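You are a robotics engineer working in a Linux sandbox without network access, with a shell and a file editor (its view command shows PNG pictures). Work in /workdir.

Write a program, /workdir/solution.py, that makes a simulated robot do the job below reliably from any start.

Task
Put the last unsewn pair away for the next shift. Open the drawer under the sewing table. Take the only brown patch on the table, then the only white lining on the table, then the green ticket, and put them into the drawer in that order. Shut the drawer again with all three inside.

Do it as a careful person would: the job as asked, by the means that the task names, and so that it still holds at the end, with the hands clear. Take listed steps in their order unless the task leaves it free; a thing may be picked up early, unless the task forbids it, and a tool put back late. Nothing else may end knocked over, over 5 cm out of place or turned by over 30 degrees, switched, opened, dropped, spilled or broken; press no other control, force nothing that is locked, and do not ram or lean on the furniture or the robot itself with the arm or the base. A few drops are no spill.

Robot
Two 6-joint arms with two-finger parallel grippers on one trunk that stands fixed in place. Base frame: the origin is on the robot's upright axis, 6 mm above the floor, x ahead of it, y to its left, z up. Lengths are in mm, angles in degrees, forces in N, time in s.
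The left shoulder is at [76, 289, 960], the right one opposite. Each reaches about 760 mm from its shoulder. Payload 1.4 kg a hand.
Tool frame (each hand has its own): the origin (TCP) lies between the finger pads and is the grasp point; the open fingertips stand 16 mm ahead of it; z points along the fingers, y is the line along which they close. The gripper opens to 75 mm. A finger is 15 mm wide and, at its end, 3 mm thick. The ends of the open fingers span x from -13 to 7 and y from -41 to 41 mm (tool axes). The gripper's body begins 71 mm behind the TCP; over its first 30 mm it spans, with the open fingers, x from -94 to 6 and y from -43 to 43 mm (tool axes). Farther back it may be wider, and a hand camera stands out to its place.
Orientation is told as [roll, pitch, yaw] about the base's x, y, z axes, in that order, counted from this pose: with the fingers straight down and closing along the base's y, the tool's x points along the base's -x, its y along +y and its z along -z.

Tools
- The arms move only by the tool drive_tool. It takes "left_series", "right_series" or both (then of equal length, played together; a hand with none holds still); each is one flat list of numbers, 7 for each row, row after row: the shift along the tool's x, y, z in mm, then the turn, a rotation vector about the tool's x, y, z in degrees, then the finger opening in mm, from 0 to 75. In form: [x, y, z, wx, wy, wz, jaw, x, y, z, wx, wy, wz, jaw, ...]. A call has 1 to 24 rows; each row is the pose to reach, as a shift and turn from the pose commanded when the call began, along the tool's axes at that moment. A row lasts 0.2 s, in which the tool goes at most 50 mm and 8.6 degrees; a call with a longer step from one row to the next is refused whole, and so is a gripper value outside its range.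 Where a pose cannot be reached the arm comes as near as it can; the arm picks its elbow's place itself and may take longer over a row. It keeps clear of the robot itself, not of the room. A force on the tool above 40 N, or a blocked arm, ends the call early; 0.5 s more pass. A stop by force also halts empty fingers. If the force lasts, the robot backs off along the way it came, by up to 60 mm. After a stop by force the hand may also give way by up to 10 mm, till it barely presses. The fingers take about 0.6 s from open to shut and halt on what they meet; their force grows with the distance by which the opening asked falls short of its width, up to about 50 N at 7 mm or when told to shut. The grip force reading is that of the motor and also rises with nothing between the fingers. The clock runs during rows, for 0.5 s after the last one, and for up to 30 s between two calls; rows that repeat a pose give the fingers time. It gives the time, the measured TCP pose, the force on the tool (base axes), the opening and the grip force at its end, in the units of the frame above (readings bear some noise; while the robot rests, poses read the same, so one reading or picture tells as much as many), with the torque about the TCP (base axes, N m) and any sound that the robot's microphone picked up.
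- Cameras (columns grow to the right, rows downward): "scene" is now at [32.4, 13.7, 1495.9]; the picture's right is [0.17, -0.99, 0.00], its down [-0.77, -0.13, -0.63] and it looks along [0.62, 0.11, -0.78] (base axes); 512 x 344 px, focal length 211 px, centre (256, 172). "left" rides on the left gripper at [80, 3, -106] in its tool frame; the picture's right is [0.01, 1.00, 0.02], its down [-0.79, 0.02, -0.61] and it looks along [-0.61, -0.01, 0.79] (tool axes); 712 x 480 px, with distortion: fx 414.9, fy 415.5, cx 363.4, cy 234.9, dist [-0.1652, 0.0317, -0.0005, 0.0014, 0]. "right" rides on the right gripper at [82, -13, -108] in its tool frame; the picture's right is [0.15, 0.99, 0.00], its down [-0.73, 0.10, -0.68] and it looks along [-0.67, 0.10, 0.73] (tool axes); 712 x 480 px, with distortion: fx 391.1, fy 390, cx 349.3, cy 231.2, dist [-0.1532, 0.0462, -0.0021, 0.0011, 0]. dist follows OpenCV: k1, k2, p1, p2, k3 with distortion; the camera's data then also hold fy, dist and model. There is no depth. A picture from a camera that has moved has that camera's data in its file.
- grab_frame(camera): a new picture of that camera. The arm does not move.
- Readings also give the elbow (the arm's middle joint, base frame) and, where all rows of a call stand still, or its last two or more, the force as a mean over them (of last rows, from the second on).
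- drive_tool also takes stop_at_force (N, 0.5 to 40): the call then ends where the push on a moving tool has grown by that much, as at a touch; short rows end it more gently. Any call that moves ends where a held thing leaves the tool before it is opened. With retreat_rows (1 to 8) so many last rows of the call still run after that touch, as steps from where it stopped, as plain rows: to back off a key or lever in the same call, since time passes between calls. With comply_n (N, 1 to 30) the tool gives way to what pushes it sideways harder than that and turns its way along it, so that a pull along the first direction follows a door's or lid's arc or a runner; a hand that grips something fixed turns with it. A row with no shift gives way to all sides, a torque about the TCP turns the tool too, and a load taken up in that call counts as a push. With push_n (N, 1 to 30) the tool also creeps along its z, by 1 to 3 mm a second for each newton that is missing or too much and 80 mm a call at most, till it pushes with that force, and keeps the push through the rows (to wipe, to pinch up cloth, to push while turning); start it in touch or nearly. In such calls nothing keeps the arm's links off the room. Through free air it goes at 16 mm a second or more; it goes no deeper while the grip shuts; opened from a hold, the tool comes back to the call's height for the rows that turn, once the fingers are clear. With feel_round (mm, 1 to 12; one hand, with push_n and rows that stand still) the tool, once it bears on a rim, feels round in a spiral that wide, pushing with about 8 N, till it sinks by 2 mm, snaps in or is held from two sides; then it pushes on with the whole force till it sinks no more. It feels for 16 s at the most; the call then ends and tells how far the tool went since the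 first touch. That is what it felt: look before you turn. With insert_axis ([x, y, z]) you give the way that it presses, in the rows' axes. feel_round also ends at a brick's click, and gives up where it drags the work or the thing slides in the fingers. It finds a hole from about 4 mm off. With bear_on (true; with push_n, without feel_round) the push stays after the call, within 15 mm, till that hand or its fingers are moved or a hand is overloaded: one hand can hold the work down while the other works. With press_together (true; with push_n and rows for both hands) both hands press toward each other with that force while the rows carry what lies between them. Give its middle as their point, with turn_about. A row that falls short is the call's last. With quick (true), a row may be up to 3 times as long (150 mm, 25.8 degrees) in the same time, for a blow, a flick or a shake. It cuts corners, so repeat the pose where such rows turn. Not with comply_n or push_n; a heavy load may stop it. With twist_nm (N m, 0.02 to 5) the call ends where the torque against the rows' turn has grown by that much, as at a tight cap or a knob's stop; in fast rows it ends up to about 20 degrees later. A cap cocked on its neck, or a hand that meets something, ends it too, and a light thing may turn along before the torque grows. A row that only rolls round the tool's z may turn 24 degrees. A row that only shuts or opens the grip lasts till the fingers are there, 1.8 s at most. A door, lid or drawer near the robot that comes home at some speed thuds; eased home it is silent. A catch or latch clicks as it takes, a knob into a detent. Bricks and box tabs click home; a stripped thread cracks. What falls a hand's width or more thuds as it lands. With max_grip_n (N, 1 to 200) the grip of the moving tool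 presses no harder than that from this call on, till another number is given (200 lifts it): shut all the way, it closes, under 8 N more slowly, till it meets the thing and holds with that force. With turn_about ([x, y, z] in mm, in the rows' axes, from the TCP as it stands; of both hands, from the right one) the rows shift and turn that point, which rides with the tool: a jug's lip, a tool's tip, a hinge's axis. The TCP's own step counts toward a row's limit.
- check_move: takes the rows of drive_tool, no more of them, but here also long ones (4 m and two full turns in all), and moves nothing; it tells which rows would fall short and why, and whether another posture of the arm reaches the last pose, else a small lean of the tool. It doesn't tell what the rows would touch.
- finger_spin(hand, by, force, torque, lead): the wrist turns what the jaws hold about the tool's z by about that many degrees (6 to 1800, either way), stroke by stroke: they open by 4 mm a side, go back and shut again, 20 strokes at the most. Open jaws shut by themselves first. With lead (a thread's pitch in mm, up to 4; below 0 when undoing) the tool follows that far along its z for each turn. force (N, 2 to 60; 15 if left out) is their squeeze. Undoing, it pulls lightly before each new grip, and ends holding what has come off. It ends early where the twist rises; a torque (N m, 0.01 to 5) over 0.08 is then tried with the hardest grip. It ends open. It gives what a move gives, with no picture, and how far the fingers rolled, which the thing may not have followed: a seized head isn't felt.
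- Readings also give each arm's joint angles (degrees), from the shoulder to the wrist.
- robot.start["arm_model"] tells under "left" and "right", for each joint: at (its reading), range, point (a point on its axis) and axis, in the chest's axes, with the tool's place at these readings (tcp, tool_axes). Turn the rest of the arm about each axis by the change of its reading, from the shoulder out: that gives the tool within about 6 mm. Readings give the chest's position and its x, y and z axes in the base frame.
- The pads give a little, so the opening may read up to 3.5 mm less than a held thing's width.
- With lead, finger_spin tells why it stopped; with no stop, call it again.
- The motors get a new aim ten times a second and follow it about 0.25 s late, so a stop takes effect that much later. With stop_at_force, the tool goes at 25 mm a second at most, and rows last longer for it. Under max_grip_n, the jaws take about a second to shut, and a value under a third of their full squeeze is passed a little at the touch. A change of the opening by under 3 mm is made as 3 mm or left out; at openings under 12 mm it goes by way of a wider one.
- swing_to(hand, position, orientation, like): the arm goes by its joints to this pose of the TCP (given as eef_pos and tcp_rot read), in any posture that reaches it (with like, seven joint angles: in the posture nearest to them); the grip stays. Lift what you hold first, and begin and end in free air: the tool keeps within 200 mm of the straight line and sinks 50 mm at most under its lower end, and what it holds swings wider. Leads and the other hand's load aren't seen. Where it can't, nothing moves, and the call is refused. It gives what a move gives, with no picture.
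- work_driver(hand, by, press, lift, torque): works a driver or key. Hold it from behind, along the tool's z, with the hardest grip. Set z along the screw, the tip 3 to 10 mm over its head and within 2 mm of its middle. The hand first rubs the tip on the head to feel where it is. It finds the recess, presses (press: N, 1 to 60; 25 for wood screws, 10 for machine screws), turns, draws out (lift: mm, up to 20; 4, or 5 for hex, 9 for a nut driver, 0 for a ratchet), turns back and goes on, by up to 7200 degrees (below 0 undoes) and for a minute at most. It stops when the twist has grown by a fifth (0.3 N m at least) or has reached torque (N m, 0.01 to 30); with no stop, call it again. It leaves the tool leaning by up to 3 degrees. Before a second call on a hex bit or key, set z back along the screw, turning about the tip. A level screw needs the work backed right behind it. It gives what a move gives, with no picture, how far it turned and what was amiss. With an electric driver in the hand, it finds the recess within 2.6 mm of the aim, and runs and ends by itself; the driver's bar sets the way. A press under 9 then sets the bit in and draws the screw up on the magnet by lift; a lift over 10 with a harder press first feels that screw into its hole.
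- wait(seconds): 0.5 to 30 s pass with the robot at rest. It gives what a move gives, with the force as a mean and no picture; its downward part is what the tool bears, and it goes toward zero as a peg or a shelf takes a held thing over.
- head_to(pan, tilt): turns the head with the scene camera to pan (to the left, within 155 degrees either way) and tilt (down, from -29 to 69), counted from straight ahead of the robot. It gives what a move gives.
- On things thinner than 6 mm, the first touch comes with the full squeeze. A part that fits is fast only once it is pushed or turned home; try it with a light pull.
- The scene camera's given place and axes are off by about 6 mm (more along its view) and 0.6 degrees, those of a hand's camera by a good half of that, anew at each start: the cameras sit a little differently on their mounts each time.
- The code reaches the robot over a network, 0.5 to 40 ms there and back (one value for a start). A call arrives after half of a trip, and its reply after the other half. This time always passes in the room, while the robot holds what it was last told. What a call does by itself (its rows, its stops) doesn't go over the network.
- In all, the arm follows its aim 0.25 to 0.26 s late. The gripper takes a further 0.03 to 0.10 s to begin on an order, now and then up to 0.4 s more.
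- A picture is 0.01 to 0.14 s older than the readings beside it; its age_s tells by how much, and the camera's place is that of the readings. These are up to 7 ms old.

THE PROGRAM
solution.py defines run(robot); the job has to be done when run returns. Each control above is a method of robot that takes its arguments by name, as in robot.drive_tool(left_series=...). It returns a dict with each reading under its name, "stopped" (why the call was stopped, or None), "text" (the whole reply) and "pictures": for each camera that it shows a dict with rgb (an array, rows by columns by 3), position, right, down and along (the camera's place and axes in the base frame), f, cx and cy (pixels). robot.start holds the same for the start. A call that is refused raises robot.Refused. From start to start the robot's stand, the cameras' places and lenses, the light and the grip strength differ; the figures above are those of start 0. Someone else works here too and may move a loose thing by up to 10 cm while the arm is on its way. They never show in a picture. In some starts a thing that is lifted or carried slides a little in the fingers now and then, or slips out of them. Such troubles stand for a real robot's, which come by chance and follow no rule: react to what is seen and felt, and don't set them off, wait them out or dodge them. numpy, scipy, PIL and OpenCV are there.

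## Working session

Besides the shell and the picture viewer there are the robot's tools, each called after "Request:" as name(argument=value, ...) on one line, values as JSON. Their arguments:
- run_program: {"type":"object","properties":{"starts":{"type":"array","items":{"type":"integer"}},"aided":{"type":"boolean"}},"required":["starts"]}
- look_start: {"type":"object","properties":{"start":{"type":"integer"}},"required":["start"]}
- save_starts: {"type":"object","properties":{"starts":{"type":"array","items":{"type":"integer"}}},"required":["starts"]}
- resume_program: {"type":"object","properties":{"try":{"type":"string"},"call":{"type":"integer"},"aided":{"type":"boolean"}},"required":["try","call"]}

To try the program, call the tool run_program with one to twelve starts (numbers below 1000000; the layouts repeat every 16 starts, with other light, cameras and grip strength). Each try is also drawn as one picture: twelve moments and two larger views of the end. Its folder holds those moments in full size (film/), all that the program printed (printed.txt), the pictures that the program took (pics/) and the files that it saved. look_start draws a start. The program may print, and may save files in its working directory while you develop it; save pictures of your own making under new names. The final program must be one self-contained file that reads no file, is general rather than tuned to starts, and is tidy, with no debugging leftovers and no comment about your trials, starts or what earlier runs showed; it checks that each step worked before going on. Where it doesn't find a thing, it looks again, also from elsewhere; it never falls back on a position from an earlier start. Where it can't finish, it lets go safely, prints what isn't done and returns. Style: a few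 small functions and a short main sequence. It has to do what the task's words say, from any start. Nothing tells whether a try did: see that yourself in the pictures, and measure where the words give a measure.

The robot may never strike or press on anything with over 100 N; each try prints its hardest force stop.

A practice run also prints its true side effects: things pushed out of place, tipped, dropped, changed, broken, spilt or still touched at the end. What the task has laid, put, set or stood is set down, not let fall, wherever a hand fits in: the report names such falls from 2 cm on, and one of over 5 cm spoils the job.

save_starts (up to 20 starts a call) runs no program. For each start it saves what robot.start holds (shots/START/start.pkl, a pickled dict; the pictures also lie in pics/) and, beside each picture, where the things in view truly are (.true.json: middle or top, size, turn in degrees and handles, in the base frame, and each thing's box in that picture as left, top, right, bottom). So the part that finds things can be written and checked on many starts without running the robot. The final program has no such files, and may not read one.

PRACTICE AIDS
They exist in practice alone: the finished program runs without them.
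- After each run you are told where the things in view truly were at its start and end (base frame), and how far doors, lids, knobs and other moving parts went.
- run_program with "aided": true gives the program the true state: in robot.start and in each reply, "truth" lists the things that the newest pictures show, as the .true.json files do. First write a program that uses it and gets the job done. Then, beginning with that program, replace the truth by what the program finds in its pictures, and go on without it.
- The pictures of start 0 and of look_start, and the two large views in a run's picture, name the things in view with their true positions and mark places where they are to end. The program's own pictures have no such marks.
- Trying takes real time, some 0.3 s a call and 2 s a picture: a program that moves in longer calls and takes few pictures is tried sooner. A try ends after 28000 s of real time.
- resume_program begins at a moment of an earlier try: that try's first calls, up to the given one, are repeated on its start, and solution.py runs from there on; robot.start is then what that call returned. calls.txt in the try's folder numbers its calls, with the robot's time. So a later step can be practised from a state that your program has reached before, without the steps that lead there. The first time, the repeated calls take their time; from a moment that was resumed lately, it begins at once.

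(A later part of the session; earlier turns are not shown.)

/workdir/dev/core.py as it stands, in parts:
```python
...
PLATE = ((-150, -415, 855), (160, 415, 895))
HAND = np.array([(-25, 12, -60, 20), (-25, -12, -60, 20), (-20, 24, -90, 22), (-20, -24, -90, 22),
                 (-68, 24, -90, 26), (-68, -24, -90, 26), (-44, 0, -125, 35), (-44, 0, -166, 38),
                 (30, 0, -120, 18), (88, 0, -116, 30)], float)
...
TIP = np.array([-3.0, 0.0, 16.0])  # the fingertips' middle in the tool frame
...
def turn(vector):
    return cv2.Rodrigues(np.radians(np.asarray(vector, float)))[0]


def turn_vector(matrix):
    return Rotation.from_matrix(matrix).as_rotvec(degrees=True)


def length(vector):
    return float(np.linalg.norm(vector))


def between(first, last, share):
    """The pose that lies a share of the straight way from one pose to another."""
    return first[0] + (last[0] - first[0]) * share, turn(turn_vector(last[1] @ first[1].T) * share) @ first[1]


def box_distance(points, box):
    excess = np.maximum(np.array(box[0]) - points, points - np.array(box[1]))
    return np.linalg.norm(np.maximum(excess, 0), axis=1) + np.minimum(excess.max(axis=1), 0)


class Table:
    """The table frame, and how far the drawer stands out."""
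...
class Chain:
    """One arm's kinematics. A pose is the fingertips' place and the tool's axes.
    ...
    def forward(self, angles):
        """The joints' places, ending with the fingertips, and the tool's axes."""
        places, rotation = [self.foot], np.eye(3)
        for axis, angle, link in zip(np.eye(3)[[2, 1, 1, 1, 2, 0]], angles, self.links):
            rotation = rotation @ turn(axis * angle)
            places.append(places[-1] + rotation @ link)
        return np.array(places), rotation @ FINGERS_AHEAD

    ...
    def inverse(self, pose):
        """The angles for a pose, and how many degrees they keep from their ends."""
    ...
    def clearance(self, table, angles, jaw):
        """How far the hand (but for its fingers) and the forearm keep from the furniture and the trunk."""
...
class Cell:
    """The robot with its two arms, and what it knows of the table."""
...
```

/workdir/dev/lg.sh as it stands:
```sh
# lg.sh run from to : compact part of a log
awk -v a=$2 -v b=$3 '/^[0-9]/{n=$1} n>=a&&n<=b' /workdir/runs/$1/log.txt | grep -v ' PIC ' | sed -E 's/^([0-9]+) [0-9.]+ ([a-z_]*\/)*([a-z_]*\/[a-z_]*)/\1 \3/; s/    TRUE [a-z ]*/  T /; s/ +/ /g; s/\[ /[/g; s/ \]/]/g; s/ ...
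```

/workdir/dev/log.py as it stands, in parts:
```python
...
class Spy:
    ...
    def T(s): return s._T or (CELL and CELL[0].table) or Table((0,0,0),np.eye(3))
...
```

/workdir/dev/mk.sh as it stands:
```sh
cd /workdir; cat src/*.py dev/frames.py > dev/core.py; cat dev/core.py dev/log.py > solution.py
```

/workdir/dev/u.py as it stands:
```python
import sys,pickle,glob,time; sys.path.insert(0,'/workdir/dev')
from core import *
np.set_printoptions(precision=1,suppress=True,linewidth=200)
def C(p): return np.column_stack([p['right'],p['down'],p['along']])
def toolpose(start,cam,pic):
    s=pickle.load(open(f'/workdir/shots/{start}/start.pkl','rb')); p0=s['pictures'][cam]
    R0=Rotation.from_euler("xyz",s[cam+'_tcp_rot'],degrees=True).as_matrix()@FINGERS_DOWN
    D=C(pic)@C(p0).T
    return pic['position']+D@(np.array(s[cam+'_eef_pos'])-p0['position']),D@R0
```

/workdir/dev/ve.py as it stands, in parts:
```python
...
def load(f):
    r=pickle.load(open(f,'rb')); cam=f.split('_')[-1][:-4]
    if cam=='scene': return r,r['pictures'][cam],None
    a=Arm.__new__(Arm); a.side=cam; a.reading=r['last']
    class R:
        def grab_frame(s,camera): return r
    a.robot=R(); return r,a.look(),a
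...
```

```bash
cd /workdir && python3 dev/dg.py 014; sh dev/lg.sh 014_start203 17 40 330
```

```text
014_start200 
  9:Hl185,42,80,0,90 h2.19 h1.84 w9.7 
  30:Sr75,0,50 52:Tl-86,30,0,90,-85,70 w1.8 IN brown 
  86:Sl65,0,50 115:Tr91,24,-15,-90,-85,70 w1.4 IN white 
  149:Sr65,15,50 178:Tr36,24,-15,-90,-70,70 w1.4 IN green 
  207:Hr0,80,42,0,-90 h1.49 h1.73 w9.7
014_start201 
  9:Hr215,42,35,30,90 h2.66 h2.59 w9.8 
  26:Sr75,0,-50 50:Tr-87,24,0,90,-100,70 w1.5 IN brown 80:NONE 
  80:Sl125,0,0 
  83:Sr75,0,50 119:NONE 
  119:Sr85,30,90 122:NONE 
  122:Sr85,-30,-90 
  125:Sr75,0,-50 127:NONE 148:Tr-52,24,0,90,-100,70 w1.5 IN white 
  178:Sr65,0,50 209:Tr-37,24,0,90,-70,60 w1.3 IN green 
  236:Hr0,60,35,30,90 h2.37 h2.33 w9.8
014_start202 
  9:Hl215,42,80,-15,90 h2.14 h1.67 w9.7 
  31:Sr65,0,50 57:Tr-91,12,-15,-90,-100,70 w1.4 IN brown 
  87:Sl65,0,50 114:Tl99,24,0,90,-100,70 w1.4 IN white 
  144:Sr55,30,50 173:Tr23,12,0,-90,-70,50 w1.4 IN green 
  201:Hr0,70,42,-15,-90 h1.38 h1.81 w9.7
014_start203 
  9:Hr215,42,35,30,90 h2.50 h2.31 w9.6 22:!!open_drawer/move_drawer/shift hed as far as the arm can: row 4 (row 4: the arm would meet the robot's body; short by 6.0 mm and 0.0 degrees) 23:!!use/park/travel ed as far as the arm can: row 1 (row 1: the arm would meet the robot's body; short by 29.0 mm and 3.0 degrees) 26:!!let_go/shift ed as far as the arm can: row 1 (row 1: the arm would meet the robot's body; short by 10.0 mm and 0.0 degrees) 27:!!use/park/travel ed as far as the arm can: row 1 (row 1: the arm would meet the robot's body; short by 27.0 mm and 3.0 degrees) 
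  27:Hr215,70,35,30,90 28:!!move_drawer/grip_handle/travel ed as far as the arm can: row 1 (row 1: the arm would meet the robot's body; short by 26.0 mm and 5.0 degrees) 31:!!let_go/shift ed as far as the arm can: row 1 (row 1: the arm would meet the robot's body; short by 11.0 mm and 0.0 degrees) 32:!!use/park/travel ed as far as the arm can: row 1 (row 1: the arm would meet the robot's body; short by 30.0 mm and 3.0 degrees) 
  32:Hr215,70,35,30,90 33:!!move_drawer/grip_handle/travel ed as far as the arm can: row 1 (row 1: the arm would meet the robot's body; short by 24.0 mm and 5.0 degrees) 36:!!let_go/shift ed as far as the arm can: row 1 (row 1: the arm would meet the robot's body; short by 11.0 mm and 0.0 degrees) 37:!!use/park/travel ed as far as the arm can: row 1 (row 1: the arm would meet the robot's body; short by 28.0 mm and 3.0 degrees)
014_start204 
  9:Hl215,42,70,0,90 h1.80 h1.95 w9.6 
  29:Sl75,0,50 55:Tl-83,24,-15,90,-100,70 w1.7 IN brown 
  83:Sl75,30,50 86:NONE 112:Tl77,30,0,90,-100,70 w1.7 IN white 
  139:Sl75,0,50 170:Tl28,24,-15,90,-70,60 w1.2 IN green 
  198:Hl0,60,42,0,90 h2.84 h2.72 w9.6
014_start205 
  9:Hl215,42,70,-15,-90 h2.18 h2.13 w9.9 pullNone pullNone 
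  29:Sr75,0,-50 51:Tr-74,24,15,-90,-115,70 w1.5 pullNone IN brown pullNone 
  81:Sl55,15,50 112:Tl65,18,0,-90,-115,70 115:noEdge pullNone 122:NONE 
  122:Sl65,30,90 126:NONE 
  126:Sl55,-30,-90 129:NONE 
  129:Sl65,-30,-90 131:NONE 
  131:Sl45,30,90 134:NONE 
  134:Sr75,30,45 140:NONE 
  140:Sr75,0,45 142:NONE pullNone 148:NONE 
  148:Sl65,30,90 152:NONE 
  152:Sr105,30,0 158:NONE 
  158:Sr105,0,0 160:NONE 
  160:Sl45,30,45 166:NONE 
  166:Sl45,30,90 
  168:Sl65,0,65 170:NONE 188:Tl66,24,0,90,-115,70 w1.5 pullNone IN white pullNone 
  216:Sr75,15,35 250:Tl16,24,0,-90,-70,50 w1.2 pullNone IN green 
  284:Hl0,70,42,-15,-90 h1.56 h1.99 w9.9
014_start206 
  9:Hr185,50,80,-15,-90 h2.44 h2.48 w9.9 
  28:Sr75,0,50 49:Tl-72,30,-15,90,-115,70 64:!!take/touch/shift  reach, approached as far as the arm can: row 1 (row 1: the arm is stretched; short by 7.0 mm and 0.0 degrees) 
  71:Sr75,0,-50 100:Tr84,30,-15,-90,-85,70 w1.7 IN brown 131:NONE 
  131:Sl95,-30,-45 135:NONE 
  135:Sr85,30,90 141:NONE 
  141:Sr85,-30,-90 144:NONE 
  144:Sr55,30,90 147:NONE 
  147:Sr65,30,90 149:NONE 
  149:Sr65,-30,-90 152:NONE 158:NONE 
  158:Sr85,30,45 
  161:Sr55,15,50 191:Tr98,30,-15,-90,-85,70 w1.7 IN white 
  223:Sr55,15,50 257:Tr102,30,-15,-90,-70,70 w1.4 IN green 
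  288:Hr0,80,42,-15,-90 h1.54 h1.57 w0.0 
  302:Hr0,80,42,-15,-90 h1.48 h1.64 w9.5
014_start207 
  9:Hl200,42,80,0,90 h2.55 h2.20 w9.8 
  31:Sr75,0,50 57:Tr-96,30,-15,-90,-85,70 w1.4 IN brown 
  86:Sr65,15,50 115:Tr88,30,0,-90,-85,70 w1.6 IN white 
  146:Sr65,15,50 178:Tr24,18,-15,-90,-70,60 w1.6 IN green 
  205:Hr0,80,42,0,-90 h1.21 h1.37 w9.8
17 grip_handle/grip r [-47 -12 -97] aim [0 -1 -3] [42 30 91] F [-1 2 1] w 9 56
18 open_drawer/move_drawer r [-219 -10 -93] aim [-5 -1 -2] [34 30 93] F [8 3 0] w 9 56
19 open_drawer/move_drawer r [-225 -10 -93] aim [-5 -1 -3] [34 30 93] F [8 1 0] w 9 56
20 move_drawer/relax r [-224 -10 -93] aim [-1 0 0] [34 30 93] F [0 0 1] w 9 56
21 move_drawer/grip r [-224 -11 -93] aim [-1 0 0] [34 30 93] F [1 1 1] w 29 0
22 move_drawer/shift r [-257 -29 -72] aim [-4 -6 4] [33 31 94] F [1 1 -3] w 29 0 !! right hand out of reach, approached as far as the arm can: row 4 (row 4: the arm would meet the robot's body; short by 6 mm and 0 degrees)
23 park/travel r [-256 -31 -72] aim [-295 -318 310] [33 31 94] F [0 1 -2] w 29 0 !! right hand out of reach, approached as far as the arm can: row 1 (row 1: the arm would meet the robot's body; short by 29 mm and 3 degrees)
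24 let_go/relax r [-256 -31 -72] aim [0 0 0] [33 31 94] F [3 1 1] w 29 0
25 let_go/grip r [-256 -31 -72] aim [0 0 0] [33 31 94] F [0 0 1] w 29 0
26 let_go/shift r [-257 -31 -71] aim [-35 -25 22] [33 31 94] F [1 2 1] w 29 0 !! right hand out of reach, approached as far as the arm can: row 1 (row 1: the arm would meet the robot's body; short by 10 mm and 0 degrees)
27 park/travel r [-257 -33 -71] aim [-295 -315 308] [33 31 94] F [2 1 0] w 29 0 !! right hand out of reach, approached as far as the arm can: row 1 (row 1: the arm would meet the robot's body; short by 27 mm and 3 degrees)
 > choose the drawer's handle right [215 70 35 30 90] room 10
28 grip_handle/travel r [-257 -32 -71] aim [5 -122 452] [33 31 94] F [0 -1 -1] w 45 0 !! right hand out of reach, approached as far as the arm can: row 1 (row 1: the arm would meet the robot's body; short by 26 mm and 5 degrees)
29 let_go/relax r [-257 -29 -71] aim [0 -2 0] [33 31 94] F [-1 -2 -1] w 45 0
30 let_go/grip r [-257 -31 -71] aim [0 -1 0] [33 31 94] F [0 0 2] w 29 0
31 let_go/shift r [-258 -31 -71] aim [-36 -26 23] [33 31 94] F [2 2 2] w 29 0 !! right hand out of reach, approached as far as the arm can: row 1 (row 1: the arm would meet the robot's body; short by 11 mm and 0 degrees)
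32 park/travel r [-258 -31 -71] aim [-295 -316 307] [33 31 94] F [1 1 2] w 29 0 !! right hand out of reach, approached as far as the arm can: row 1 (row 1: the arm would meet the robot's body; short by 30 mm and 3 degrees)
 > choose the drawer's handle right [215 70 35 30 90] room 10
33 grip_handle/travel r [-258 -31 -70] aim [6 -122 452] [33 31 94] F [0 1 0] w 45 0 !! right hand out of reach, approached as far as the arm can: row 1 (row 1: the arm would meet the robot's body; short by 24 mm and 5 degrees)
34 let_go/relax r [-258 -29 -70] aim [0 -2 0] [33 31 94] F [0 -1 2] w 45 0
35 let_go/grip r [-258 -29 -71] aim [0 -2 1] [33 31 94] F [0 1 2] w 29 0
36 let_go/shift r [-258 -29 -70] aim [-36 -27 23] [33 31 94] F [1 1 1] w 29 0 !! right hand out of reach, approached as far as the arm can: row 1 (row 1: the arm would meet the robot's body; short by 11 mm and 0 degrees)
37 park/travel r [-258 -31 -71] aim [-295 -316 307] [33 31 94] F [2 2 4] w 29 0 !! right hand out of reach, approached as far as the arm can: row 1 (row 1: the arm would meet the robot's body; short by 28 mm and 3 degrees)
```

```bash
cd /workdir && sh dev/lg.sh 014_start201 78 130 150 | grep -v "travel\|touch/shift"; echo; sh dev/lg.sh 014_start205 100 172 150 | grep -v "travel\|touch/shift"; echo;  sh dev/lg.sh 014_start206 128 165 150 | grep -v "travel\|touch/shift"
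```

```text
 > find_pull 202 0.91 [-202 2 0]
 > in_drawer brown patch True
 > find_pull 202 0.91 [-202 0 0]
 > in_drawer white lining False
 > outline white lining NONE 0.70 [104 150 157]
 > choose look for the white lining left [125 0 0] room 30
 > outline white lining [11 93] [132 246] mid [72 170] 1.87 [119 152 -2]
 > choose the table's edge right [-40 24 0 90 -100 70] room 30
 > choose the piece right [75 0 50] room 30
 > outline white lining [20 95] [155 260] mid [88 178] 1.54 [131 163 -4]
89 slide_to_edge/press_on r [88 174 34] aim [-1 -1 -6] [74 0 50] F [-3 -1 2] w 0 39
90 press_on/shift r [90 174 32] aim [-3 -1 -8] [74 0 50] F [0 1 1] w 0 38
98 slide_to_edge/shift r [97 175 0] aim [-10 -3 -14] [73 0 50] F [1 0 3] w 0 38
 > outline white lining [24 100] [159 263] mid [92 182] 1.62 [131 160 -4]
 > find_edge 0.06 7 -0 None
100 slide_to_edge/shift r [87 176 0] aim [-19 -3 -15] [71 1 50] F [7 2 2] w 0 39
 > outline white lining [-9 142] [149 261] mid [70 202] 1.07 [119 158 90]
 > find_edge 0.18 7 0 [15 202 -1]
102 slide_to_edge/shift r [84 136 -1] aim [-12 -8 -13] [72 1 50] F [-7 2 3] w 0 39
 > outline white lining [-0 58] [140 225] mid [70 142] 1.35 [134 163 173]
 > find_edge 0.16 0 -0 [15 142 -3]
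104 slide_to_edge/shift r [76 90 -1] aim [-15 -7 -12] [72 1 50] F [5 1 3] w 0 39
 > outline white lining [-6 15] [130 176] mid [62 96] 1.43 [137 160 0]
 > find_edge 0.21 2 1 [17 96 -3]
106 slide_to_edge/shift r [67 43 -2] aim [-9 -5 -11] [73 1 50] F [-2 2 2] w 0 39
 > outline white lining [-15 -30] [115 130] mid [50 50] 1.09 [128 160 -2]
 > find_edge 0.28 -2 -1 [14 50 -4]
108 slide_to_edge/shift r [67 -4 -2] aim [-8 -2 -11] [73 0 50] F [-4 3 3] w 0 39
 > outline white lining [-22 -76] [114 92] mid [46 8] 0.60 [116 161 163]
 > find_edge 0.29 1 0 [16 8 -4]
110 slide_to_edge/shift r [77 -40 -3] aim [-7 -1 -11] [73 0 50] F [-10 5 4] w 0 38
 > outline white lining [-2 -116] [130 48] mid [64 -34] 0.88 [131 163 -2]
 > find_edge 0.20 1 0 [16 -34 -5]
112 slide_to_edge/shift r [69 -41 -2] aim [-16 -1 -11] [72 0 50] F [9 -3 2] w 0 38
 > outline white lining [-25 -78] [121 46] mid [48 -16] 0.67 [122 144 94]
 > find_edge 0.26 -2 -0 [15 -15 -5]
114 slide_to_edge/relax r [70 -40 -2] aim [-1 -1 0] [72 0 50] F [0 0 0] w 0 38
115 slide_to_edge/shift r [70 -40 26] aim [3 -2 11] [73 1 50] F [0 0 -3] w 0 39
 > outline white lining [-7 -115] [123 47] mid [58 -34] 0.84 [131 163 0]
 > find_edge 0.31 1 0 [16 -33 -5]
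 > find_pull 202 0.90 [-202 2 0]
 > in_drawer white lining False
 > outline white lining NONE 0.78 [122 161 0]
 > choose look for the white lining right [85 30 90] room 30
 > outline white lining NONE 0.54 [122 155 90]
 > choose look for the white lining right [85 -30 -90] room 30
 > outline white lining [-20 -105] [108 41] mid [44 -32] 1.23 [128 147 0]
 > choose the table's edge right [-55 24 0 90 -85 60] room 30
 > choose the piece right [75 0 -50] room 30
 > outline white lining NONE 1.10 [128 155 0]
128 slide_to_edge/press_on r [64 -32 39] aim [-4 0 -9] [74 0 -51] F [1 1 2] w 0 39
129 press_on/shift r [59 -31 30] aim [-3 0 -5] [75 0 -51] F [6 0 1] w 0 39

100 slide_to_edge/shift l [45 175 -3] aim [-14 -3 -14] [52 16 51] F [9 2 -2] w 0 44
 > outline white lining [-9 92] [109 247] mid [50 170] 1.33 [119 155 0]
 > find_edge 0.15 3 0 [-3 170 -7]
102 slide_to_edge/shift l [43 135 -3] aim [-12 -8 -14] [52 17 51] F [4 3 -1] w 0 44
 > outline white lining [-19 54] [103 209] mid [42 132] 1.39 [119 152 -4]
 > find_edge 0.16 -3 0 [-2 131 -6]
104 slide_to_edge/shift l [49 90 -2] aim [-13 -8 -15] [51 16 51] F [2 1 2] w 0 45
 > outline white lining [-13 8] [105 163] mid [46 86] 1.43 [119 155 0]
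 > find_edge 0.13 -5 0 [-2 85 -6]
106 slide_to_edge/shift l [47 69 -1] aim [-14 -7 -15] [52 17 51] F [5 1 1] w 0 44
 > outline white lining [-17 -10] [109 142] mid [46 66] 1.33 [122 150 4]
 > find_edge 0.14 -3 -0 [-3 65 -5]
108 slide_to_edge/shift l [41 68 -1] aim [-14 -7 -15] [52 17 51] F [9 1 0] w 0 44
 > outline white lining [-19 -10] [107 142] mid [44 66] 1.32 [122 150 4]
 > find_edge 0.16 1 0 [-2 65 -5]
110 slide_to_edge/relax l [42 69 -1] aim [0 -1 0] [52 17 51] F [-6 1 1] w 0 44
111 slide_to_edge/shift l [40 69 25] aim [5 0 12] [53 17 51] F [0 1 -3] w 0 44
 > outline white lining [-19 -14] [107 142] mid [44 64] 1.05 [125 155 2]
 > find_edge 0.26 0 1 [-2 63 -5]
 > choose the white lining's rim left [65 18 0 -90 -115 70] room 30
 > find_edge 0.07 36 -0 None
116 back_off/grip l [-59 62 43] aim [3 2 0] [18 0 -90] F [-2 -1 3] w 55 0
117 back_off/shift l [-59 62 43] aim [3 2 0] [18 0 -90] F [-2 -1 3] w 55 0
118 back_off/shift l [-60 62 43] aim [3 3 7] [18 0 -90] F [2 1 -4] w 55 0
 > find_pull None 0.10 [-202 -4 0]
 > in_drawer white lining False
 > outline white lining NONE 1.00 [122 161 -2]
 > choose look for the white lining left [65 30 90] room 30
 > outline white lining NONE 0.58 [101 129 173]
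 > choose look for the white lining left [55 -30 -90] room 30
 > outline white lining NONE 0.55 [98 126 0]
 > choose look for the white lining left [65 -30 -90] room 30
 > outline white lining NONE 0.35 [101 150 92]
 > choose look for the white lining left [45 30 90] room 17
 > outline white lining NONE 0.79 [119 129 2]
 > choose look for the white lining right [75 30 45] room 30
 > outline white lining NONE 0.70 [98 153 -8]
 > choose look for the white lining right [75 0 45] room 30
 > outline white lining NONE 0.59 [98 141 161]
143 let_go/relax r [126 -77 32] aim [2 1 3] [76 0 45] F [1 2 -1] w 0 45
144 let_go/grip r [125 -78 31] aim [3 2 5] [76 0 44] F [3 3 -1] w 30 0
145 let_go/shift r [114 -80 74] aim [1 4 10] [76 -1 44] F [-1 -4 -2] w 30 0
 > find_pull None 0.09 [-202 -4 0]
 > in_drawer white lining False
 > outline white lining NONE 1.01 [122 161 0]
 > choose look for the white lining left [65 30 90] room 30
 > outline white lining NONE 0.52 [104 147 -8]
 > choose look for the white lining right [105 30 0] room 30
 > outline white lining NONE 0.70 [119 143 90]
 > choose look for the white lining right [105 0 0] room 26
 > outline white lining NONE 0.87 [140 177 -4]
 > choose look for the white lining left [45 30 45] room 30
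 > outline white lining NONE 0.85 [134 151 0]
 > choose look for the white lining left [45 30 90] room 30
 > outline white lining [-8 -9] [112 149] mid [52 70] 1.14 [119 158 2]
 > choose the table's edge left [65 24 0 90 -115 70] room 30
 > choose the piece left [65 0 65] room 30
 > outline white lining NONE 0.77 [134 166 0]
171 slide_to_edge/press_on l [53 70 38] aim [-4 0 -13] [64 1 65] F [1 0 1] w 0 45
172 press_on/shift l [47 69 27] aim [-1 1 -7] [65 0 65] F [2 0 1] w 0 44

 > find_pull 182 0.95 [-182 0 0]
 > in_drawer brown patch True
 > find_pull 182 0.95 [-182 0 0]
 > in_drawer white lining False
 > outline white lining NONE 0.68 [107 158 0]
 > choose look for the white lining left [95 -30 -45] room 30
 > outline white lining NONE 0.53 [116 144 165]
 > choose look for the white lining right [85 30 90] room 30
 > outline white lining NONE 0.69 [149 180 92]
 > choose look for the white lining right [85 -30 -90] room 30
 > outline white lining NONE 0.86 [116 132 90]
 > choose look for the white lining right [55 30 90] room 26
 > outline white lining NONE 0.88 [131 151 -6]
 > choose look for the white lining right [65 30 90] room 30
 > outline white lining NONE 0.73 [107 150 90]
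 > choose look for the white lining right [65 -30 -90] room 30
 > outline white lining NONE 0.64 [116 126 92]
153 let_go/relax r [159 -151 80] aim [0 1 0] [65 -30 -89] F [-4 -2 0] w 0 39
154 let_go/grip r [159 -151 80] aim [0 1 0] [65 -30 -89] F [0 1 1] w 29 0
155 let_go/shift r [141 -127 109] aim [0 2 10] [65 -29 -89] F [3 0 -1] w 29 0
 > find_pull 182 0.95 [-182 0 0]
 > in_drawer white lining False
 > outline white lining NONE 0.72 [107 164 0]
 > choose look for the white lining right [85 30 45] room 30
 > outline white lining [19 171] [160 325] mid [90 248] 1.11 [134 148 -8]
 > choose the table's edge right [95 30 -15 -90 -85 70] room 25
 > choose the piece right [55 15 50] room 30
 > outline white lining [18 168] [161 327] mid [90 248] 1.48 [137 154 -6]
164 slide_to_edge/press_on r [104 247 48] aim [-2 0 -10] [54 15 50] F [-1 -2 2] w 0 38
165 press_on/shift r [103 247 43] aim [-2 1 -9] [54 15 50] F [2 1 2] w 0 38
```

```bash
cd /workdir/dev && ls ../runs/014_start203/ ../runs/014_start203/film; python3 -c "
from PIL import Image
im=Image.open('../runs/014_start203/film.png');print(im.size)
w,h=im.size
im.crop((0,int(h*.58),w,h)).save('o.png')"
```

```text
../runs/014_start203/:
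a007_edge.pkl
a009_edge.pkl
a012_handle.pkl
a014_handle.pkl
calls.txt
f007_scene.pkl
f009_scene.pkl
f012_right.pkl
f014_right.pkl
film
film.png
log.txt
pics
printed.txt
solution.py

../runs/014_start203/film:
00_0s.png
01_8s.png
02_16s.png
03_18s.png
04_21s.png
05_29s.png
06_37s.png
07_42s.png
08_47s.png
09_54s.png
10_60s.png
11_64s.png
(1280, 1000)
```

View /workdir/dev/o.png

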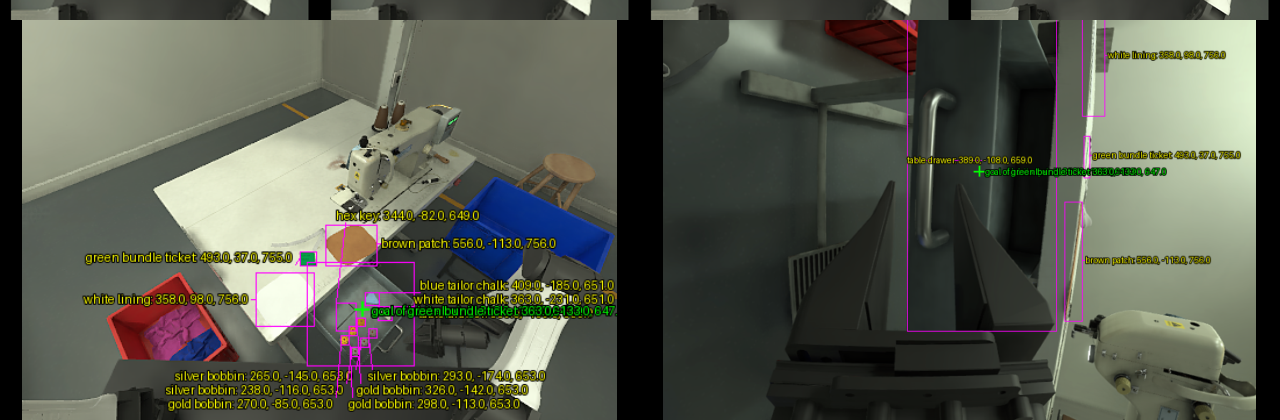

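```bash
cd /workdir/dev && grep -h "meet the" ../runs/*/log.txt | grep -v "^2[3-9]\|^3[0-7]" | cut -c1-250; grep -l "meet the" ../runs/*/log.txt ../runs/*/printed.txt; cat plan.py; cat frames.py | head -30; cat > z.py <<'E'
import pickle,sys,cv2,numpy as np
exec(open('core.py').read())
np.set_printoptions(precision=0,suppress=True)
r=pickle.load(open('/workdir/runs/014_start203/f014_right.pkl','rb')); T=Table(*r['table'])
st=pickle.load(open('/workdir/shots/11/start.pkl','rb'))
ch=Chain(st,'right')
for tip in ((-224,-11,-93),(-257,-29,-72)):
    pose=T.pose(tip,33,31,94); a,s=ch.inverse(pose); pl,ax=ch.forward(a); print(a,s); print(pl)
    hand=HAND[:,:3]-TIP; balls=np.vstack([pl[-1]+hand@ax.T,np.linspace(pl[2],pl[3],4)])
    print(np.c_[balls,box_distance(balls,PLATE)-np.r_[HAND[:,3],45,35,35,50]])
print(ch.limits)
E
python3 z.py
```

```text
19 30.9 open_drawer/move_drawer/shift r [-246.5   -6.9  -68.7] aim [-11 -11   8] [34 30 94] F [ 1  0 -2] w 29.8 0 !! right hand out of reach, approached as far as the arm can: row 4 (row 4: the arm would meet the robot's body; short by 14.0 mm and 0.
22 45.9 open_drawer/move_drawer/shift r [-257.1  -29.9  -72.8] aim [-4 -6  4] [33 31 94] F [ 1  1 -3] w 29.6 0 !! right hand out of reach, approached as far as the arm can: row 4 (row 4: the arm would meet the robot's body; short by 6.0 mm and 0.0 de
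../runs/011_start11/log.txt
../runs/011_start14/log.txt
../runs/014_start203/log.txt
../runs/006_start6/printed.txt
# offline check of the planner and the ways on all layouts
from u import *
import core, multiprocessing as mp
class R:
    def __init__(s,i): s.start=pickle.load(open(f'/workdir/shots/{i}/start.pkl','rb'))
def one(i):
    c=Cell(R(i)); c.table=T=Table(FRAMES[i][0],turn([0,0,FRAMES[i][1]]),10); t=time.time(); out=[]; ways=[]
    class M(Table):
        def distance(s,p): return np.minimum(box_distance(s.local(p),MACHINE),box_distance(s.local(p),THREAD_STAND))
    def follow(s,poses,**k):
        m=M(T.origin,T.axes); qs=[s.chain.inverse(p)[0] for p in poses]
        g=min(s.chain.clearance(T,q,s.jaw) for q in qs); P=core.PLATE; core.PLATE=((0,0,-9),(1,1,-8))
        h=min(min(s.chain.clearance(m,q,s.jaw) for q in qs),m.distance(np.array([p[0] for p in poses])).min()); core.PLATE=P
        ways.append(f'{len(poses)}:{g:.0f}/{h:.0f}'); s.aim=poses[-1]; return True
    Arm.follow=follow
    def say(n,r): out.append(f"{n} {r[0].side[0]}{list(map(int,r[1]))}<{c.score:.0f}>".replace(', ',',')); c.use(r[0]); return r
    try:
        for a in c.arms: c.park(a)
        a,(g,f,l,le,ro)=say('open',plan_drawer(c,(215,200,185))); a.jaw=34; a.travel(T,handle_view(T,f,le,ro)); T.pulled=g; a.aim=T.pose(T.handle(),l,le,ro,36)
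        core.Plan=lambda *a:None; Arm.look=lambda s:None; ch=Cell.choose
        Cell.choose=lambda s,*a:say('look',ch(s,*a))
        for pl in ((80,160),(80,-120)): look_down(c,LINING,pl)
        Cell.choose=ch
        for p,pl in((PATCH,(70,-120)),(LINING,(76,170)),(TICKET,(129,31))):
            c.use(None); c.tried=[]; spot=plan_take(c,'e',p,range(-85,101,15),pl[1])[1][0]; c.tried=[]
            a,st=say(p[6:],plan_slide(c,[(*e,h) for e in(pl,(SIZES[p][0]/2-15,spot)) for h in(0,65)]))
            a.jaw=0; a.travel(T,T.pose((*pl,65),*st)); a.aim=T.pose((SIZES[p][0]/2-15,spot,35),*st)
            a,(v,d,le,ro,e,sp)=say('take',plan_take(c,'e',p,[spot],spot)); a.jaw=56; a.travel(T,T.pose((-55,v,50),d,le,ro)); a.jaw=36; a.aim=T.pose((e+15,-15,10),sp+10,le,ro)
        c.use(None); a,(g,f,l,le,ro)=say('shut',plan_drawer(c,(0,))); a.jaw=34; a.travel(T,handle_view(T,f,le,ro)); T.pulled=g; a.aim=T.pose(T.handle(),l,le,ro,36); c.use(None)
    except Trouble as e: out.append('TROUBLE '+str(e))
    return ' '.join(map(str,[str(i),'%.0fs'%(time.time()-t),*[o for o in out if o[:4] in('look','lini','TROU')],'least',min(int(w.split(':')[1].split('/')[0]) for w in ways),min(int(w.split('/')[1]) for w in ways)]))
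if __name__=='__main__':
    for l in mp.Pool(4).imap(one,list(map(int,sys.argv[1:])) or range(16)): print(l)
FRAMES=[([561.5, -102.7, 754.9], 3.67), ([441.7, -41.2, 751.9], 44.69), ([569.1, -71.3, 757.1], 45.38), ([438.3, -84.1, 767.9], -40.49), ([465.1, -17.9, 750.9], 49.9), ([445.3, -27.3, 759.9], 39.62), ([464.8, -59.4, 768.5], 44.89), ([592.6, -123.9, 769.1], 45.58), ([471.7, -49.2, 764.1], -0.59), ([425.4, -44.9, 753.1], 47.13), ([535.9, -24.7, 751.1], -1.6), ([422.2, -76.0, 755.3], 44.18), ([404.4, 313.3, 754.9], 88.47), ([485.7, -9.9, 763.9], -42.28), ([481.3, -139.9, 763.9], 1.53), ([492.7, -152.1, 759.1], -2.32)]
[-24.  68.  37.   9.  59.  -5.] 18.807476809407987
[[  60. -300.  919.]
 [  78. -308.  960.]
 [ 302. -408. 1058.]
 [ 297. -406.  806.]
 [ 269. -394.  738.]
 [ 269. -394.  738.]
 [ 262. -221.  667.]]
[[ 275. -290.  705.  169.]
 [ 264. -299.  685.  179.]
 [ 271. -310.  730.  145.]
 [ 249. -328.  691.  164.]
 [ 313. -327.  714.  182.]
 [ 291. -344.  675.  197.]
 [ 275. -358.  719.  143.]
 [ 269. -393.  738.  122.]
 [ 211. -328.  742.  106.]
 [ 161. -305.  759.   66.]
 [ 302. -408. 1058.  171.]
 [ 300. -408.  974.  126.]
 [ 298. -407.  890.  103.]
 [ 297. -406.  806.   95.]]
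[-33.  65.  34.  27.  55. -20.] 23.428136741471967
[[  60. -300.  919.]
 [  77. -311.  960.]
 [ 277. -442. 1070.]
 [ 294. -453.  819.]
 [ 258. -429.  759.]
 [ 258. -429.  759.]
 [ 251. -257.  688.]]
[[ 263. -326.  726.  145.]
 [ 252. -335.  706.  155.]
 [ 260. -346.  751.  122.]
 [ 238. -363.  712.  141.]
 [ 302. -363.  735.  160.]
 [ 280. -380.  696.  173.]
 [ 264. -394.  740.  120.]
 [ 258. -429.  759.  100.]
 [ 200. -364.  763.   83.]
 [ 150. -341.  780.   45.]
 [ 277. -442. 1070.  168.]
 [ 283. -446.  986.  121.]
 [ 289. -450.  903.   99.]
 [ 294. -453.  819.   94.]]
[[-148.  173.]
 [ -88.  118.]
 [ -54.   85.]
 [ -88.   88.]
 [ -78.   78.]
 [-118.  118.]]
```

```bash
cd /workdir/dev && grep -h "meet the" ../runs/011_start14/log.txt ../runs/006_start6/printed.txt | cut -c1-330; grep -h -o "row [0-9]*: [a-z' ]*" ../runs/*/log.txt | sed 's/row [0-9]*//' | sort | uniq -c; python3 -c "
from PIL import Image
im=Image.open('../runs/014_start203/film/11_64s.png');print(im.size); im.resize((im.size[0]*2,im.size[1]*2),Image.BICUBIC).point(lambda v:255*(v/255)**.6).save('o.png')"
```

```text
31 50.6 open_drawer/move_drawer/shift l [-206.9  -20.8  -78.7] aim [-68  10  -5] [72 -3 87] F [ 11 -13  -5] w 9.6 50 !! left hand out of reach, approached as far as the arm can: row 2 (row 2: the arm would meet the robot's body; short by 4.0 mm and 0.0 degrees)
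32 51.3 open_drawer/move_drawer/shift l [-207.   -20.6  -79. ] aim [-86  10  -4] [72 -3 87] F [10 -8 -3] w 9.6 50 !! left hand out of reach, approached as far as the arm can: row 1 (row 1: the arm would meet the robot's body; short by 6.0 mm and 0.0 degrees)
33 52.1 open_drawer/move_drawer/shift l [-207.   -20.6  -79. ] aim [-104   11   -4] [72 -3 87] F [ 9 -7 -3] w 9.6 50 !! left hand out of reach, approached as far as the arm can: row 1 (row 1: the arm would meet the robot's body; short by 6.0 mm and 0.0 degrees)
34 52.8 open_drawer/move_drawer/shift l [-207.1  -20.6  -79. ] aim [-122   11   -4] [72 -3 87] F [10 -7 -3] w 9.6 50 !! left hand out of reach, approached as far as the arm can: row 1 (row 1: the arm would meet the robot's body; short by 6.0 mm and 0.0 degrees)
35 53.5 open_drawer/move_drawer/shift l [-207.1  -20.6  -79. ] aim [-140   11   -4] [72 -3 87] F [10 -7 -3] w 9.6 50 !! left hand out of reach, approached as far as the arm can: row 1 (row 1: the arm would meet the robot's body; short by 6.0 mm and 0.0 degrees)
   ! right hand out of reach, approached as far as the arm can row 2 (row 2: the arm would meet the robot's body; short by 21.0 mm and 0.0 degrees)
      1 : joint 
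      4 : the arm can't take that pose from this posture
      1 : the arm is stretched
     16 : the arm would meet the robot's body
(640, 400)
```

View /workdir/dev/o.png

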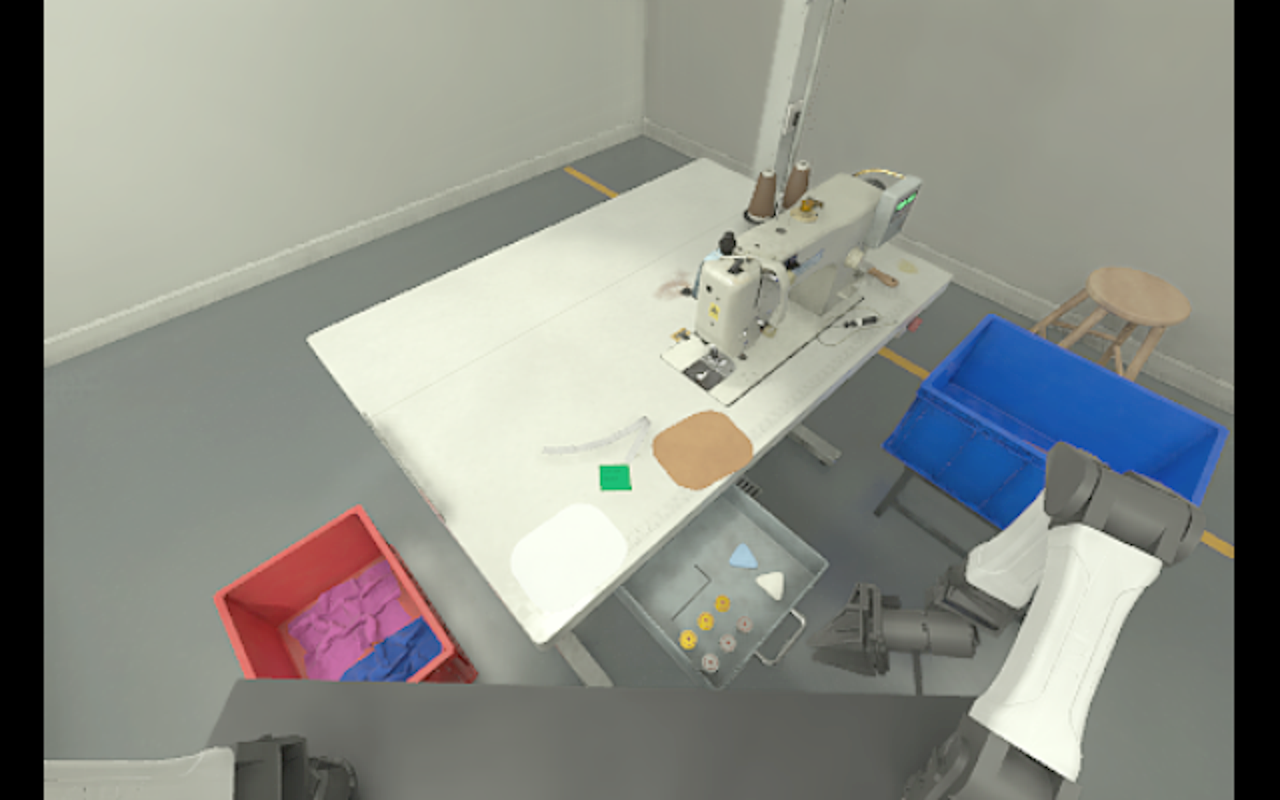

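```bash
cd /workdir/dev && cat > probe.py <<'E'


import pickle
def run(robot):
    rng=np.random.default_rng(1); out=[]
    cell=Cell(robot)
    n=0
    while n<260:
        arm=cell.arms[n%2]; ch=arm.chain; sg=1 if arm.side=='left' else -1
        T=Table((0,0,0),turn([0,0,rng.uniform(-50,90)]))
        axes=T.pose((0,0,0),rng.uniform(10,90),rng.uniform(-30,30),rng.choice([-90,90]))[1]
        p=np.array([rng.uniform(330,520),sg*rng.uniform(-150,350),rng.uniform(640,860)])
        d=np.array([-1,0,rng.choice([0,0,.5])]); q=p+d*300
        if rng.random()<.3:
            p=np.array([rng.uniform(170,300),sg*rng.uniform(-100,350),rng.uniform(560,620)]); q=p+(0,0,250)
        a,s=ch.inverse((p,axes))
        if s<5 or ch.clearance(cell.table,a,30)<55: continue
        ok=False
        for t in np.linspace(0,1,31):
            b,s=ch.inverse((p+(q-p)*t,axes))
            if s<2: break
            if ch.clearance(cell.table,b,30)<-15: ok=True; break
        if not ok: continue
        q=p+(q-p)*t
        h=ch.inverse(arm.aim)[0]
        via=ch.inverse((np.array([max(p[0],430),p[1],p[2]]),axes))
        if via[1]<2: continue
        mid=np.array([a[0],45,10,30,0,0])
        qs=[*np.linspace(h,mid,4)[1:],*np.linspace(mid,via[0],7)[1:],*np.linspace(via[0],a,4)[1:]]
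        if min(ch.clearance(cell.table,x,30) for x in qs[2:])<50: continue
        poses=[ch.pose(x) for x in qs]+[(p+(q-p)*t,axes) for t in np.linspace(0,1,9)[1:]]
        place,ax=arm.aim
        rows=[np.r_[(P-A@TIP-place)@ax+TIP,turn_vector(ax.T@A),30] for P,A in poses]
        n+=1
        try: text=robot.check_move(**{arm.side+'_series':np.ravel(rows).tolist()})['text']
        except robot.Refused as e: text='REF '+str(e)
        out.append((arm.side,poses,text))
        if n<5: print(text[:400])
    pickle.dump((out,{k:v for k,v in robot.start.items() if k!='pictures'}),open('probe.pkl','wb'))
E
cat core.py probe.py > ../solution.py
```

```text
(no output)
```

Request:
run_program(starts=[203], aided=true)

```text
start 203: the program ran to its end; ended at 12 s after 260 calls; force stops 0; side effects: none; picture: runs/015_start203/film.png
truly, at the start (base frame, mm): table drawer middle [513.0, 12.0, 659.0], slid to 37.7 (shut 0.0, open 230.0); brown patch middle [556.0, -113.0, 756.0], its own corners [[472.0, -88.0, 756.0], [547.0, -200.0, 756.0], [641.0, -138.0, 756.0], [566.0, -25.0, 756.0]], 100% lying open; white lining middle [358.0, 98.0, 756.0], its own corners [[274.0, 111.0, 756.0], [361.0, 13.0, 756.0], [442.0, 93.0, 756.0], [354.0, 183.0, 756.0]], 100% lying open; green bundle ticket middle [493.0, 37.0, 755.0], its own corners [[465.0, 59.0, 755.0], [469.0, 7.0, 755.0], [520.0, 14.0, 755.0], [516.0, 66.0, 755.0]], 100% lying open; grey tie strip middle [565.0, 47.0, 757.0], its own corners [[519.0, 10.0, 756.0], [535.0, 163.0, 756.0], [548.0, 163.0, 756.0], [524.0, 23.0, 756.0]], 100% lying open; silver bobbin middle [362.0, 5.0, 653.0], turned -46.0 degrees; silver bobbin middle [390.0, -24.0, 653.0], turned -16.0 degrees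; silver bobbin middle [417.0, -53.0, 653.0], turned 14.0 degrees; white tailor chalk middle [487.0, -110.0, 651.0], turned -46.0 degrees
truly, at the end (base frame, mm): table drawer middle [513.0, 12.0, 659.0], slid to 37.7 (shut 0.0, open 230.0); brown patch middle [556.0, -113.0, 756.0], its own corners [[472.0, -88.0, 756.0], [547.0, -200.0, 756.0], [641.0, -138.0, 756.0], [566.0, -25.0, 756.0]], 100% lying open; white lining middle [358.0, 98.0, 756.0], its own corners [[274.0, 111.0, 756.0], [361.0, 13.0, 756.0], [442.0, 93.0, 756.0], [354.0, 183.0, 756.0]], 100% lying open; green bundle ticket middle [493.0, 37.0, 755.0], its own corners [[465.0, 59.0, 755.0], [469.0, 7.0, 755.0], [520.0, 14.0, 755.0], [516.0, 66.0, 755.0]], 100% lying open; grey tie strip middle [565.0, 47.0, 757.0], its own corners [[519.0, 10.0, 756.0], [535.0, 163.0, 756.0], [548.0, 163.0, 756.0], [524.0, 23.0, 756.0]], 100% lying open; silver bobbin middle [362.0, 5.0, 653.0], turned -46.0 degrees; silver bobbin middle [390.0, -24.0, 653.0], turned -16.0 degrees; silver bobbin middle [417.0, -53.0, 653.0], turned 14.0 degrees; white tailor chalk middle [487.0, -110.0, 651.0], turned -46.0 degrees
truly, parts that move: table drawer slides from 0 (shut) to 230 (open) mm: 37.7 at the start, 37.7 to 37.7 on the way, 37.7 at the end
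every row is in reach
right hand would fall short: row 16, 17, 18, 19, 20 (row 16: the arm would meet the robot's body; short by 3.0 mm and 0.0 degrees; no clear posture reaches the last pose from here; it does with the tool turned by [-10.0, 11.0, 4.0] degrees about the base axes)
every row is in reach
right hand would fall short: row 18, 19, 20 (row 18: the arm would meet the robot's body; short by 10.0 mm and 0.0 degrees; no clear posture reaches the last pose from here; it does with the tool turned by [2.0, 28.0, 9.0] degrees about the base axes)
```

```bash
cd /workdir/dev && sh mk.sh && cat > pr2.py <<'E'
import pickle,sys,cv2,numpy as np
exec(open('core.py').read())
np.set_printoptions(precision=0,suppress=True,linewidth=200)
out,st=pickle.load(open('/workdir/runs/015_start203/probe.pkl','rb'))
ch={s:Chain(st,s) for s in('left','right')}
far=Table((0,0,-2000),np.eye(3))
hits=[];free=[];other=[]
for side,poses,text in out:
    m=re.search(r"\(row (\d+): (.*?); short by ([\d.]+) mm and ([\d.]+)",text)
    if not m:
        if 'every' in text: free+= [(side,p) for p in poses[11:]]
        else: other.append(text)
        continue
    i=int(m[1])-1
    if i<12 or 'body' not in m[2]: other.append(m[0]); continue
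    free+= [(side,p) for p in poses[11:i]]
    hits.append((side,between(poses[i],poses[i-1],float(m[3])/length(poses[i][0]-poses[i-1][0]))))
def balls(side,pose):
    a,s=ch[side].inverse(pose); pl,ax=ch[side].forward(a)
    hand=HAND[:,:3]-TIP; return np.vstack([pl[-1]+hand@ax.T,np.linspace(pl[2],pl[3],4)]),a
RR=np.r_[HAND[:,3],45,35,35,50]
if __name__=='__main__':
    print(len(hits),len(free),len(other)); import collections; print(collections.Counter(re.sub(r'; short.*','',o) for o in other))
    rows=[]
    for h in hits:
        b,a=balls(*h); d=box_distance(b,PLATE)-RR; k=d.argmin(); rows.append((k,d[k],*b[k]))
    rows=np.array(rows)
    for k in np.unique(rows[:,0]):
        r=rows[rows[:,0]==k]; print(k,len(r),np.percentile(r[:,1],[0,25,50,75,100]))
    r=rows[rows[:,1]>30]; print(r[np.argsort(r[:,1])][::2])
    d=np.array([(box_distance(balls(*h)[0],PLATE)-RR) for h in free]); print(d.min(0))
E
python3 pr2.py
```

```text
124 2070 6
Counter({'(row 9: the arm would meet the other arm': 2, '(row 7: the arm would meet the other arm': 1, '(row 13: the arm would meet the other arm': 1, '(row 14: the arm would meet the other arm': 1, '(row 8: the arm would meet the other arm': 1})
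0.0 1 [23. 23. 23. 23. 23.]
1.0 5 [15. 21. 37. 39. 47.]
2.0 4 [11. 11. 13. 17. 22.]
3.0 7 [-0.  6.  9. 18. 21.]
4.0 13 [ 4.  8. 12. 17. 21.]
5.0 8 [ 1.  8. 14. 24. 28.]
6.0 2 [4. 5. 5. 6. 6.]
7.0 5 [ 3.  5.  7.  8. 15.]
9.0 55 [-5.  9. 21. 36. 60.]
12.0 2 [14. 15. 17. 18. 19.]
13.0 22 [-4. -0.  4. 19. 58.]
[[   9.   31.  180.   72.  952.]
 [   9.   32.  187. -106.  799.]
 [  13.   34.  240.  -54.  921.]
 [   9.   35.  187.   53.  795.]
 [   9.   36.  136. -266.  961.]
 [   9.   37.  190.   72.  795.]
 [   1.   39.  219.  219.  892.]
 [  13.   41.  250.   69.  911.]
 [   9.   43.  177. -316.  785.]
 [   1.   47.  227. -176.  898.]
 [   9.   50.   77. -418.  775.]
 [   9.   52.  115. -395.  773.]
 [   9.   57.  168.  233.  769.]
 [  13.   58.  120.  494.  781.]
 [   9.   60.  143.  201.  765.]]
[ 13.  12.  -2.  -1.  11.  -6.   3.  -9.  14. -10.  99.  41.  19.  -9.]
```

```bash
cd /workdir/dev && cat > pr3.py <<'E'
from pr2 import *
def pack(S):
    B=np.array([balls(*h)[0] for h in S]); P=np.array([h[1][0] for h in S]); A=np.array([h[1][1] for h in S]); return B,P,A
Hh,Ff=pack(hits),pack(free)
def dist(x,S,full=False):
    B,P,A=S; box=((-150,-x[0],x[2]),(x[1],x[0],x[3])); ex=x[4:].reshape(-1,4)
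    E=P[:,None]+np.einsum('nij,kj->nki',A,ex[:,:3]-TIP)
    keep=[0,1,2,3,4,5,6,7,10,11,12,13]
    al=np.concatenate([B[:,keep],E],1)
    d=box_distance(al.reshape(-1,3),box).reshape(al.shape[:2])-np.r_[RR[keep],ex[:,3]]
    return d if full else d.min(1)
def res(x): return np.r_[dist(x,Hh),np.minimum(dist(x,Ff),0)]
best=None; rng=np.random.default_rng(0)
for t in range(30):
    x=np.r_[415,168,847,903,30,0,-120,18,88,0,-116,30,100,0,-150,20]+np.r_[0,0,0,0,rng.normal(size=12)*np.tile((25,25,25,3),3)]
    r=optimize.least_squares(res,x,loss='soft_l1',f_scale=3)
    if best is None or r.cost<best.cost: best=r; print(r.cost,r.x)
d=dist(best.x,Hh,True)
for k in range(d.shape[1]):
    m=d.argmin(1)==k
    if m.any(): print(k,np.sort(d[m,k]))
for i in np.where(d.min(1)>14)[0]: print(hits[i][0],hits[i][1][0],balls(*hits[i])[1],d[i].argmin(),d[i].min())
E
python3 pr3.py
```

```text
2699.284027531007 [ 1754.   160.   808.   837.   715.  1209.  -845. -1526.   -48.    -0.   -36.    82.    81.    -1.  -128.    25.]
1078.4356270922233 [   418.    161.    796.    850. -13322.  24163.  -7107.  24414.    -48.     -0.    -39.     79.     88.     -1.   -123.     18.]
1064.3282261591637 [ 416.  161.  797.  850.  -48.   -0.  -40.   79.   85.   -2. -121.   20.  133.   -2. -157.  -22.]
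1047.0518854559436 [ 421.  161.  797.  849.  -48.   -0.  -39.   79.  102.  -73. -225.  -22.   88.   -1. -123.   18.]
973.3625958212475 [ 423.  161.  796.  850.  -48.   -0.  -39.   79.  109.   34. -116.  -10.   88.   -4. -126.   17.]
7 [-3. -1.  1.]
11 [-1. -0. -0.  0.  1.  1.  2.  2.  2.  2.  3.  3.  3.]
12 [-18. -11. -10.  -9.  -9.  -7.  -7.  -5.  -5.  -5.  -4.  -4.  -2.  -2.  -2.  -2.  -2.  -2.  -2.  -2.  -1.  -1.  -1.  -0.  -0.  -0.   0.   0.   0.   1.   1.   1.   1.   1.   1.   2.   2.   2.   2.
   2.   2.   2.   3.   3.   3.   3.   3.   3.   4.   5.   5.   6.   6.   6.   7.   7.   7.   7.   7.   8.   9.  10.  15.]
13 [-1. -0. -0.  2.  3.]
14 [-11.  -8.  -6.  -6.  -5.  -4.  -4.  -3.  -2.  -2.  -1.  -1.  -1.  -1.  -1.  -0.   0.   0.   0.   1.   1.   1.   1.   1.   2.   3.   3.   3.   4.   5.   6.   6.   7.   7.   8.   9.  10.  12.  12.
  13.]
left [255. 287. 824.] [ 43.   5.  66.  21. -47. -17.] 12 14.663321041147839
```

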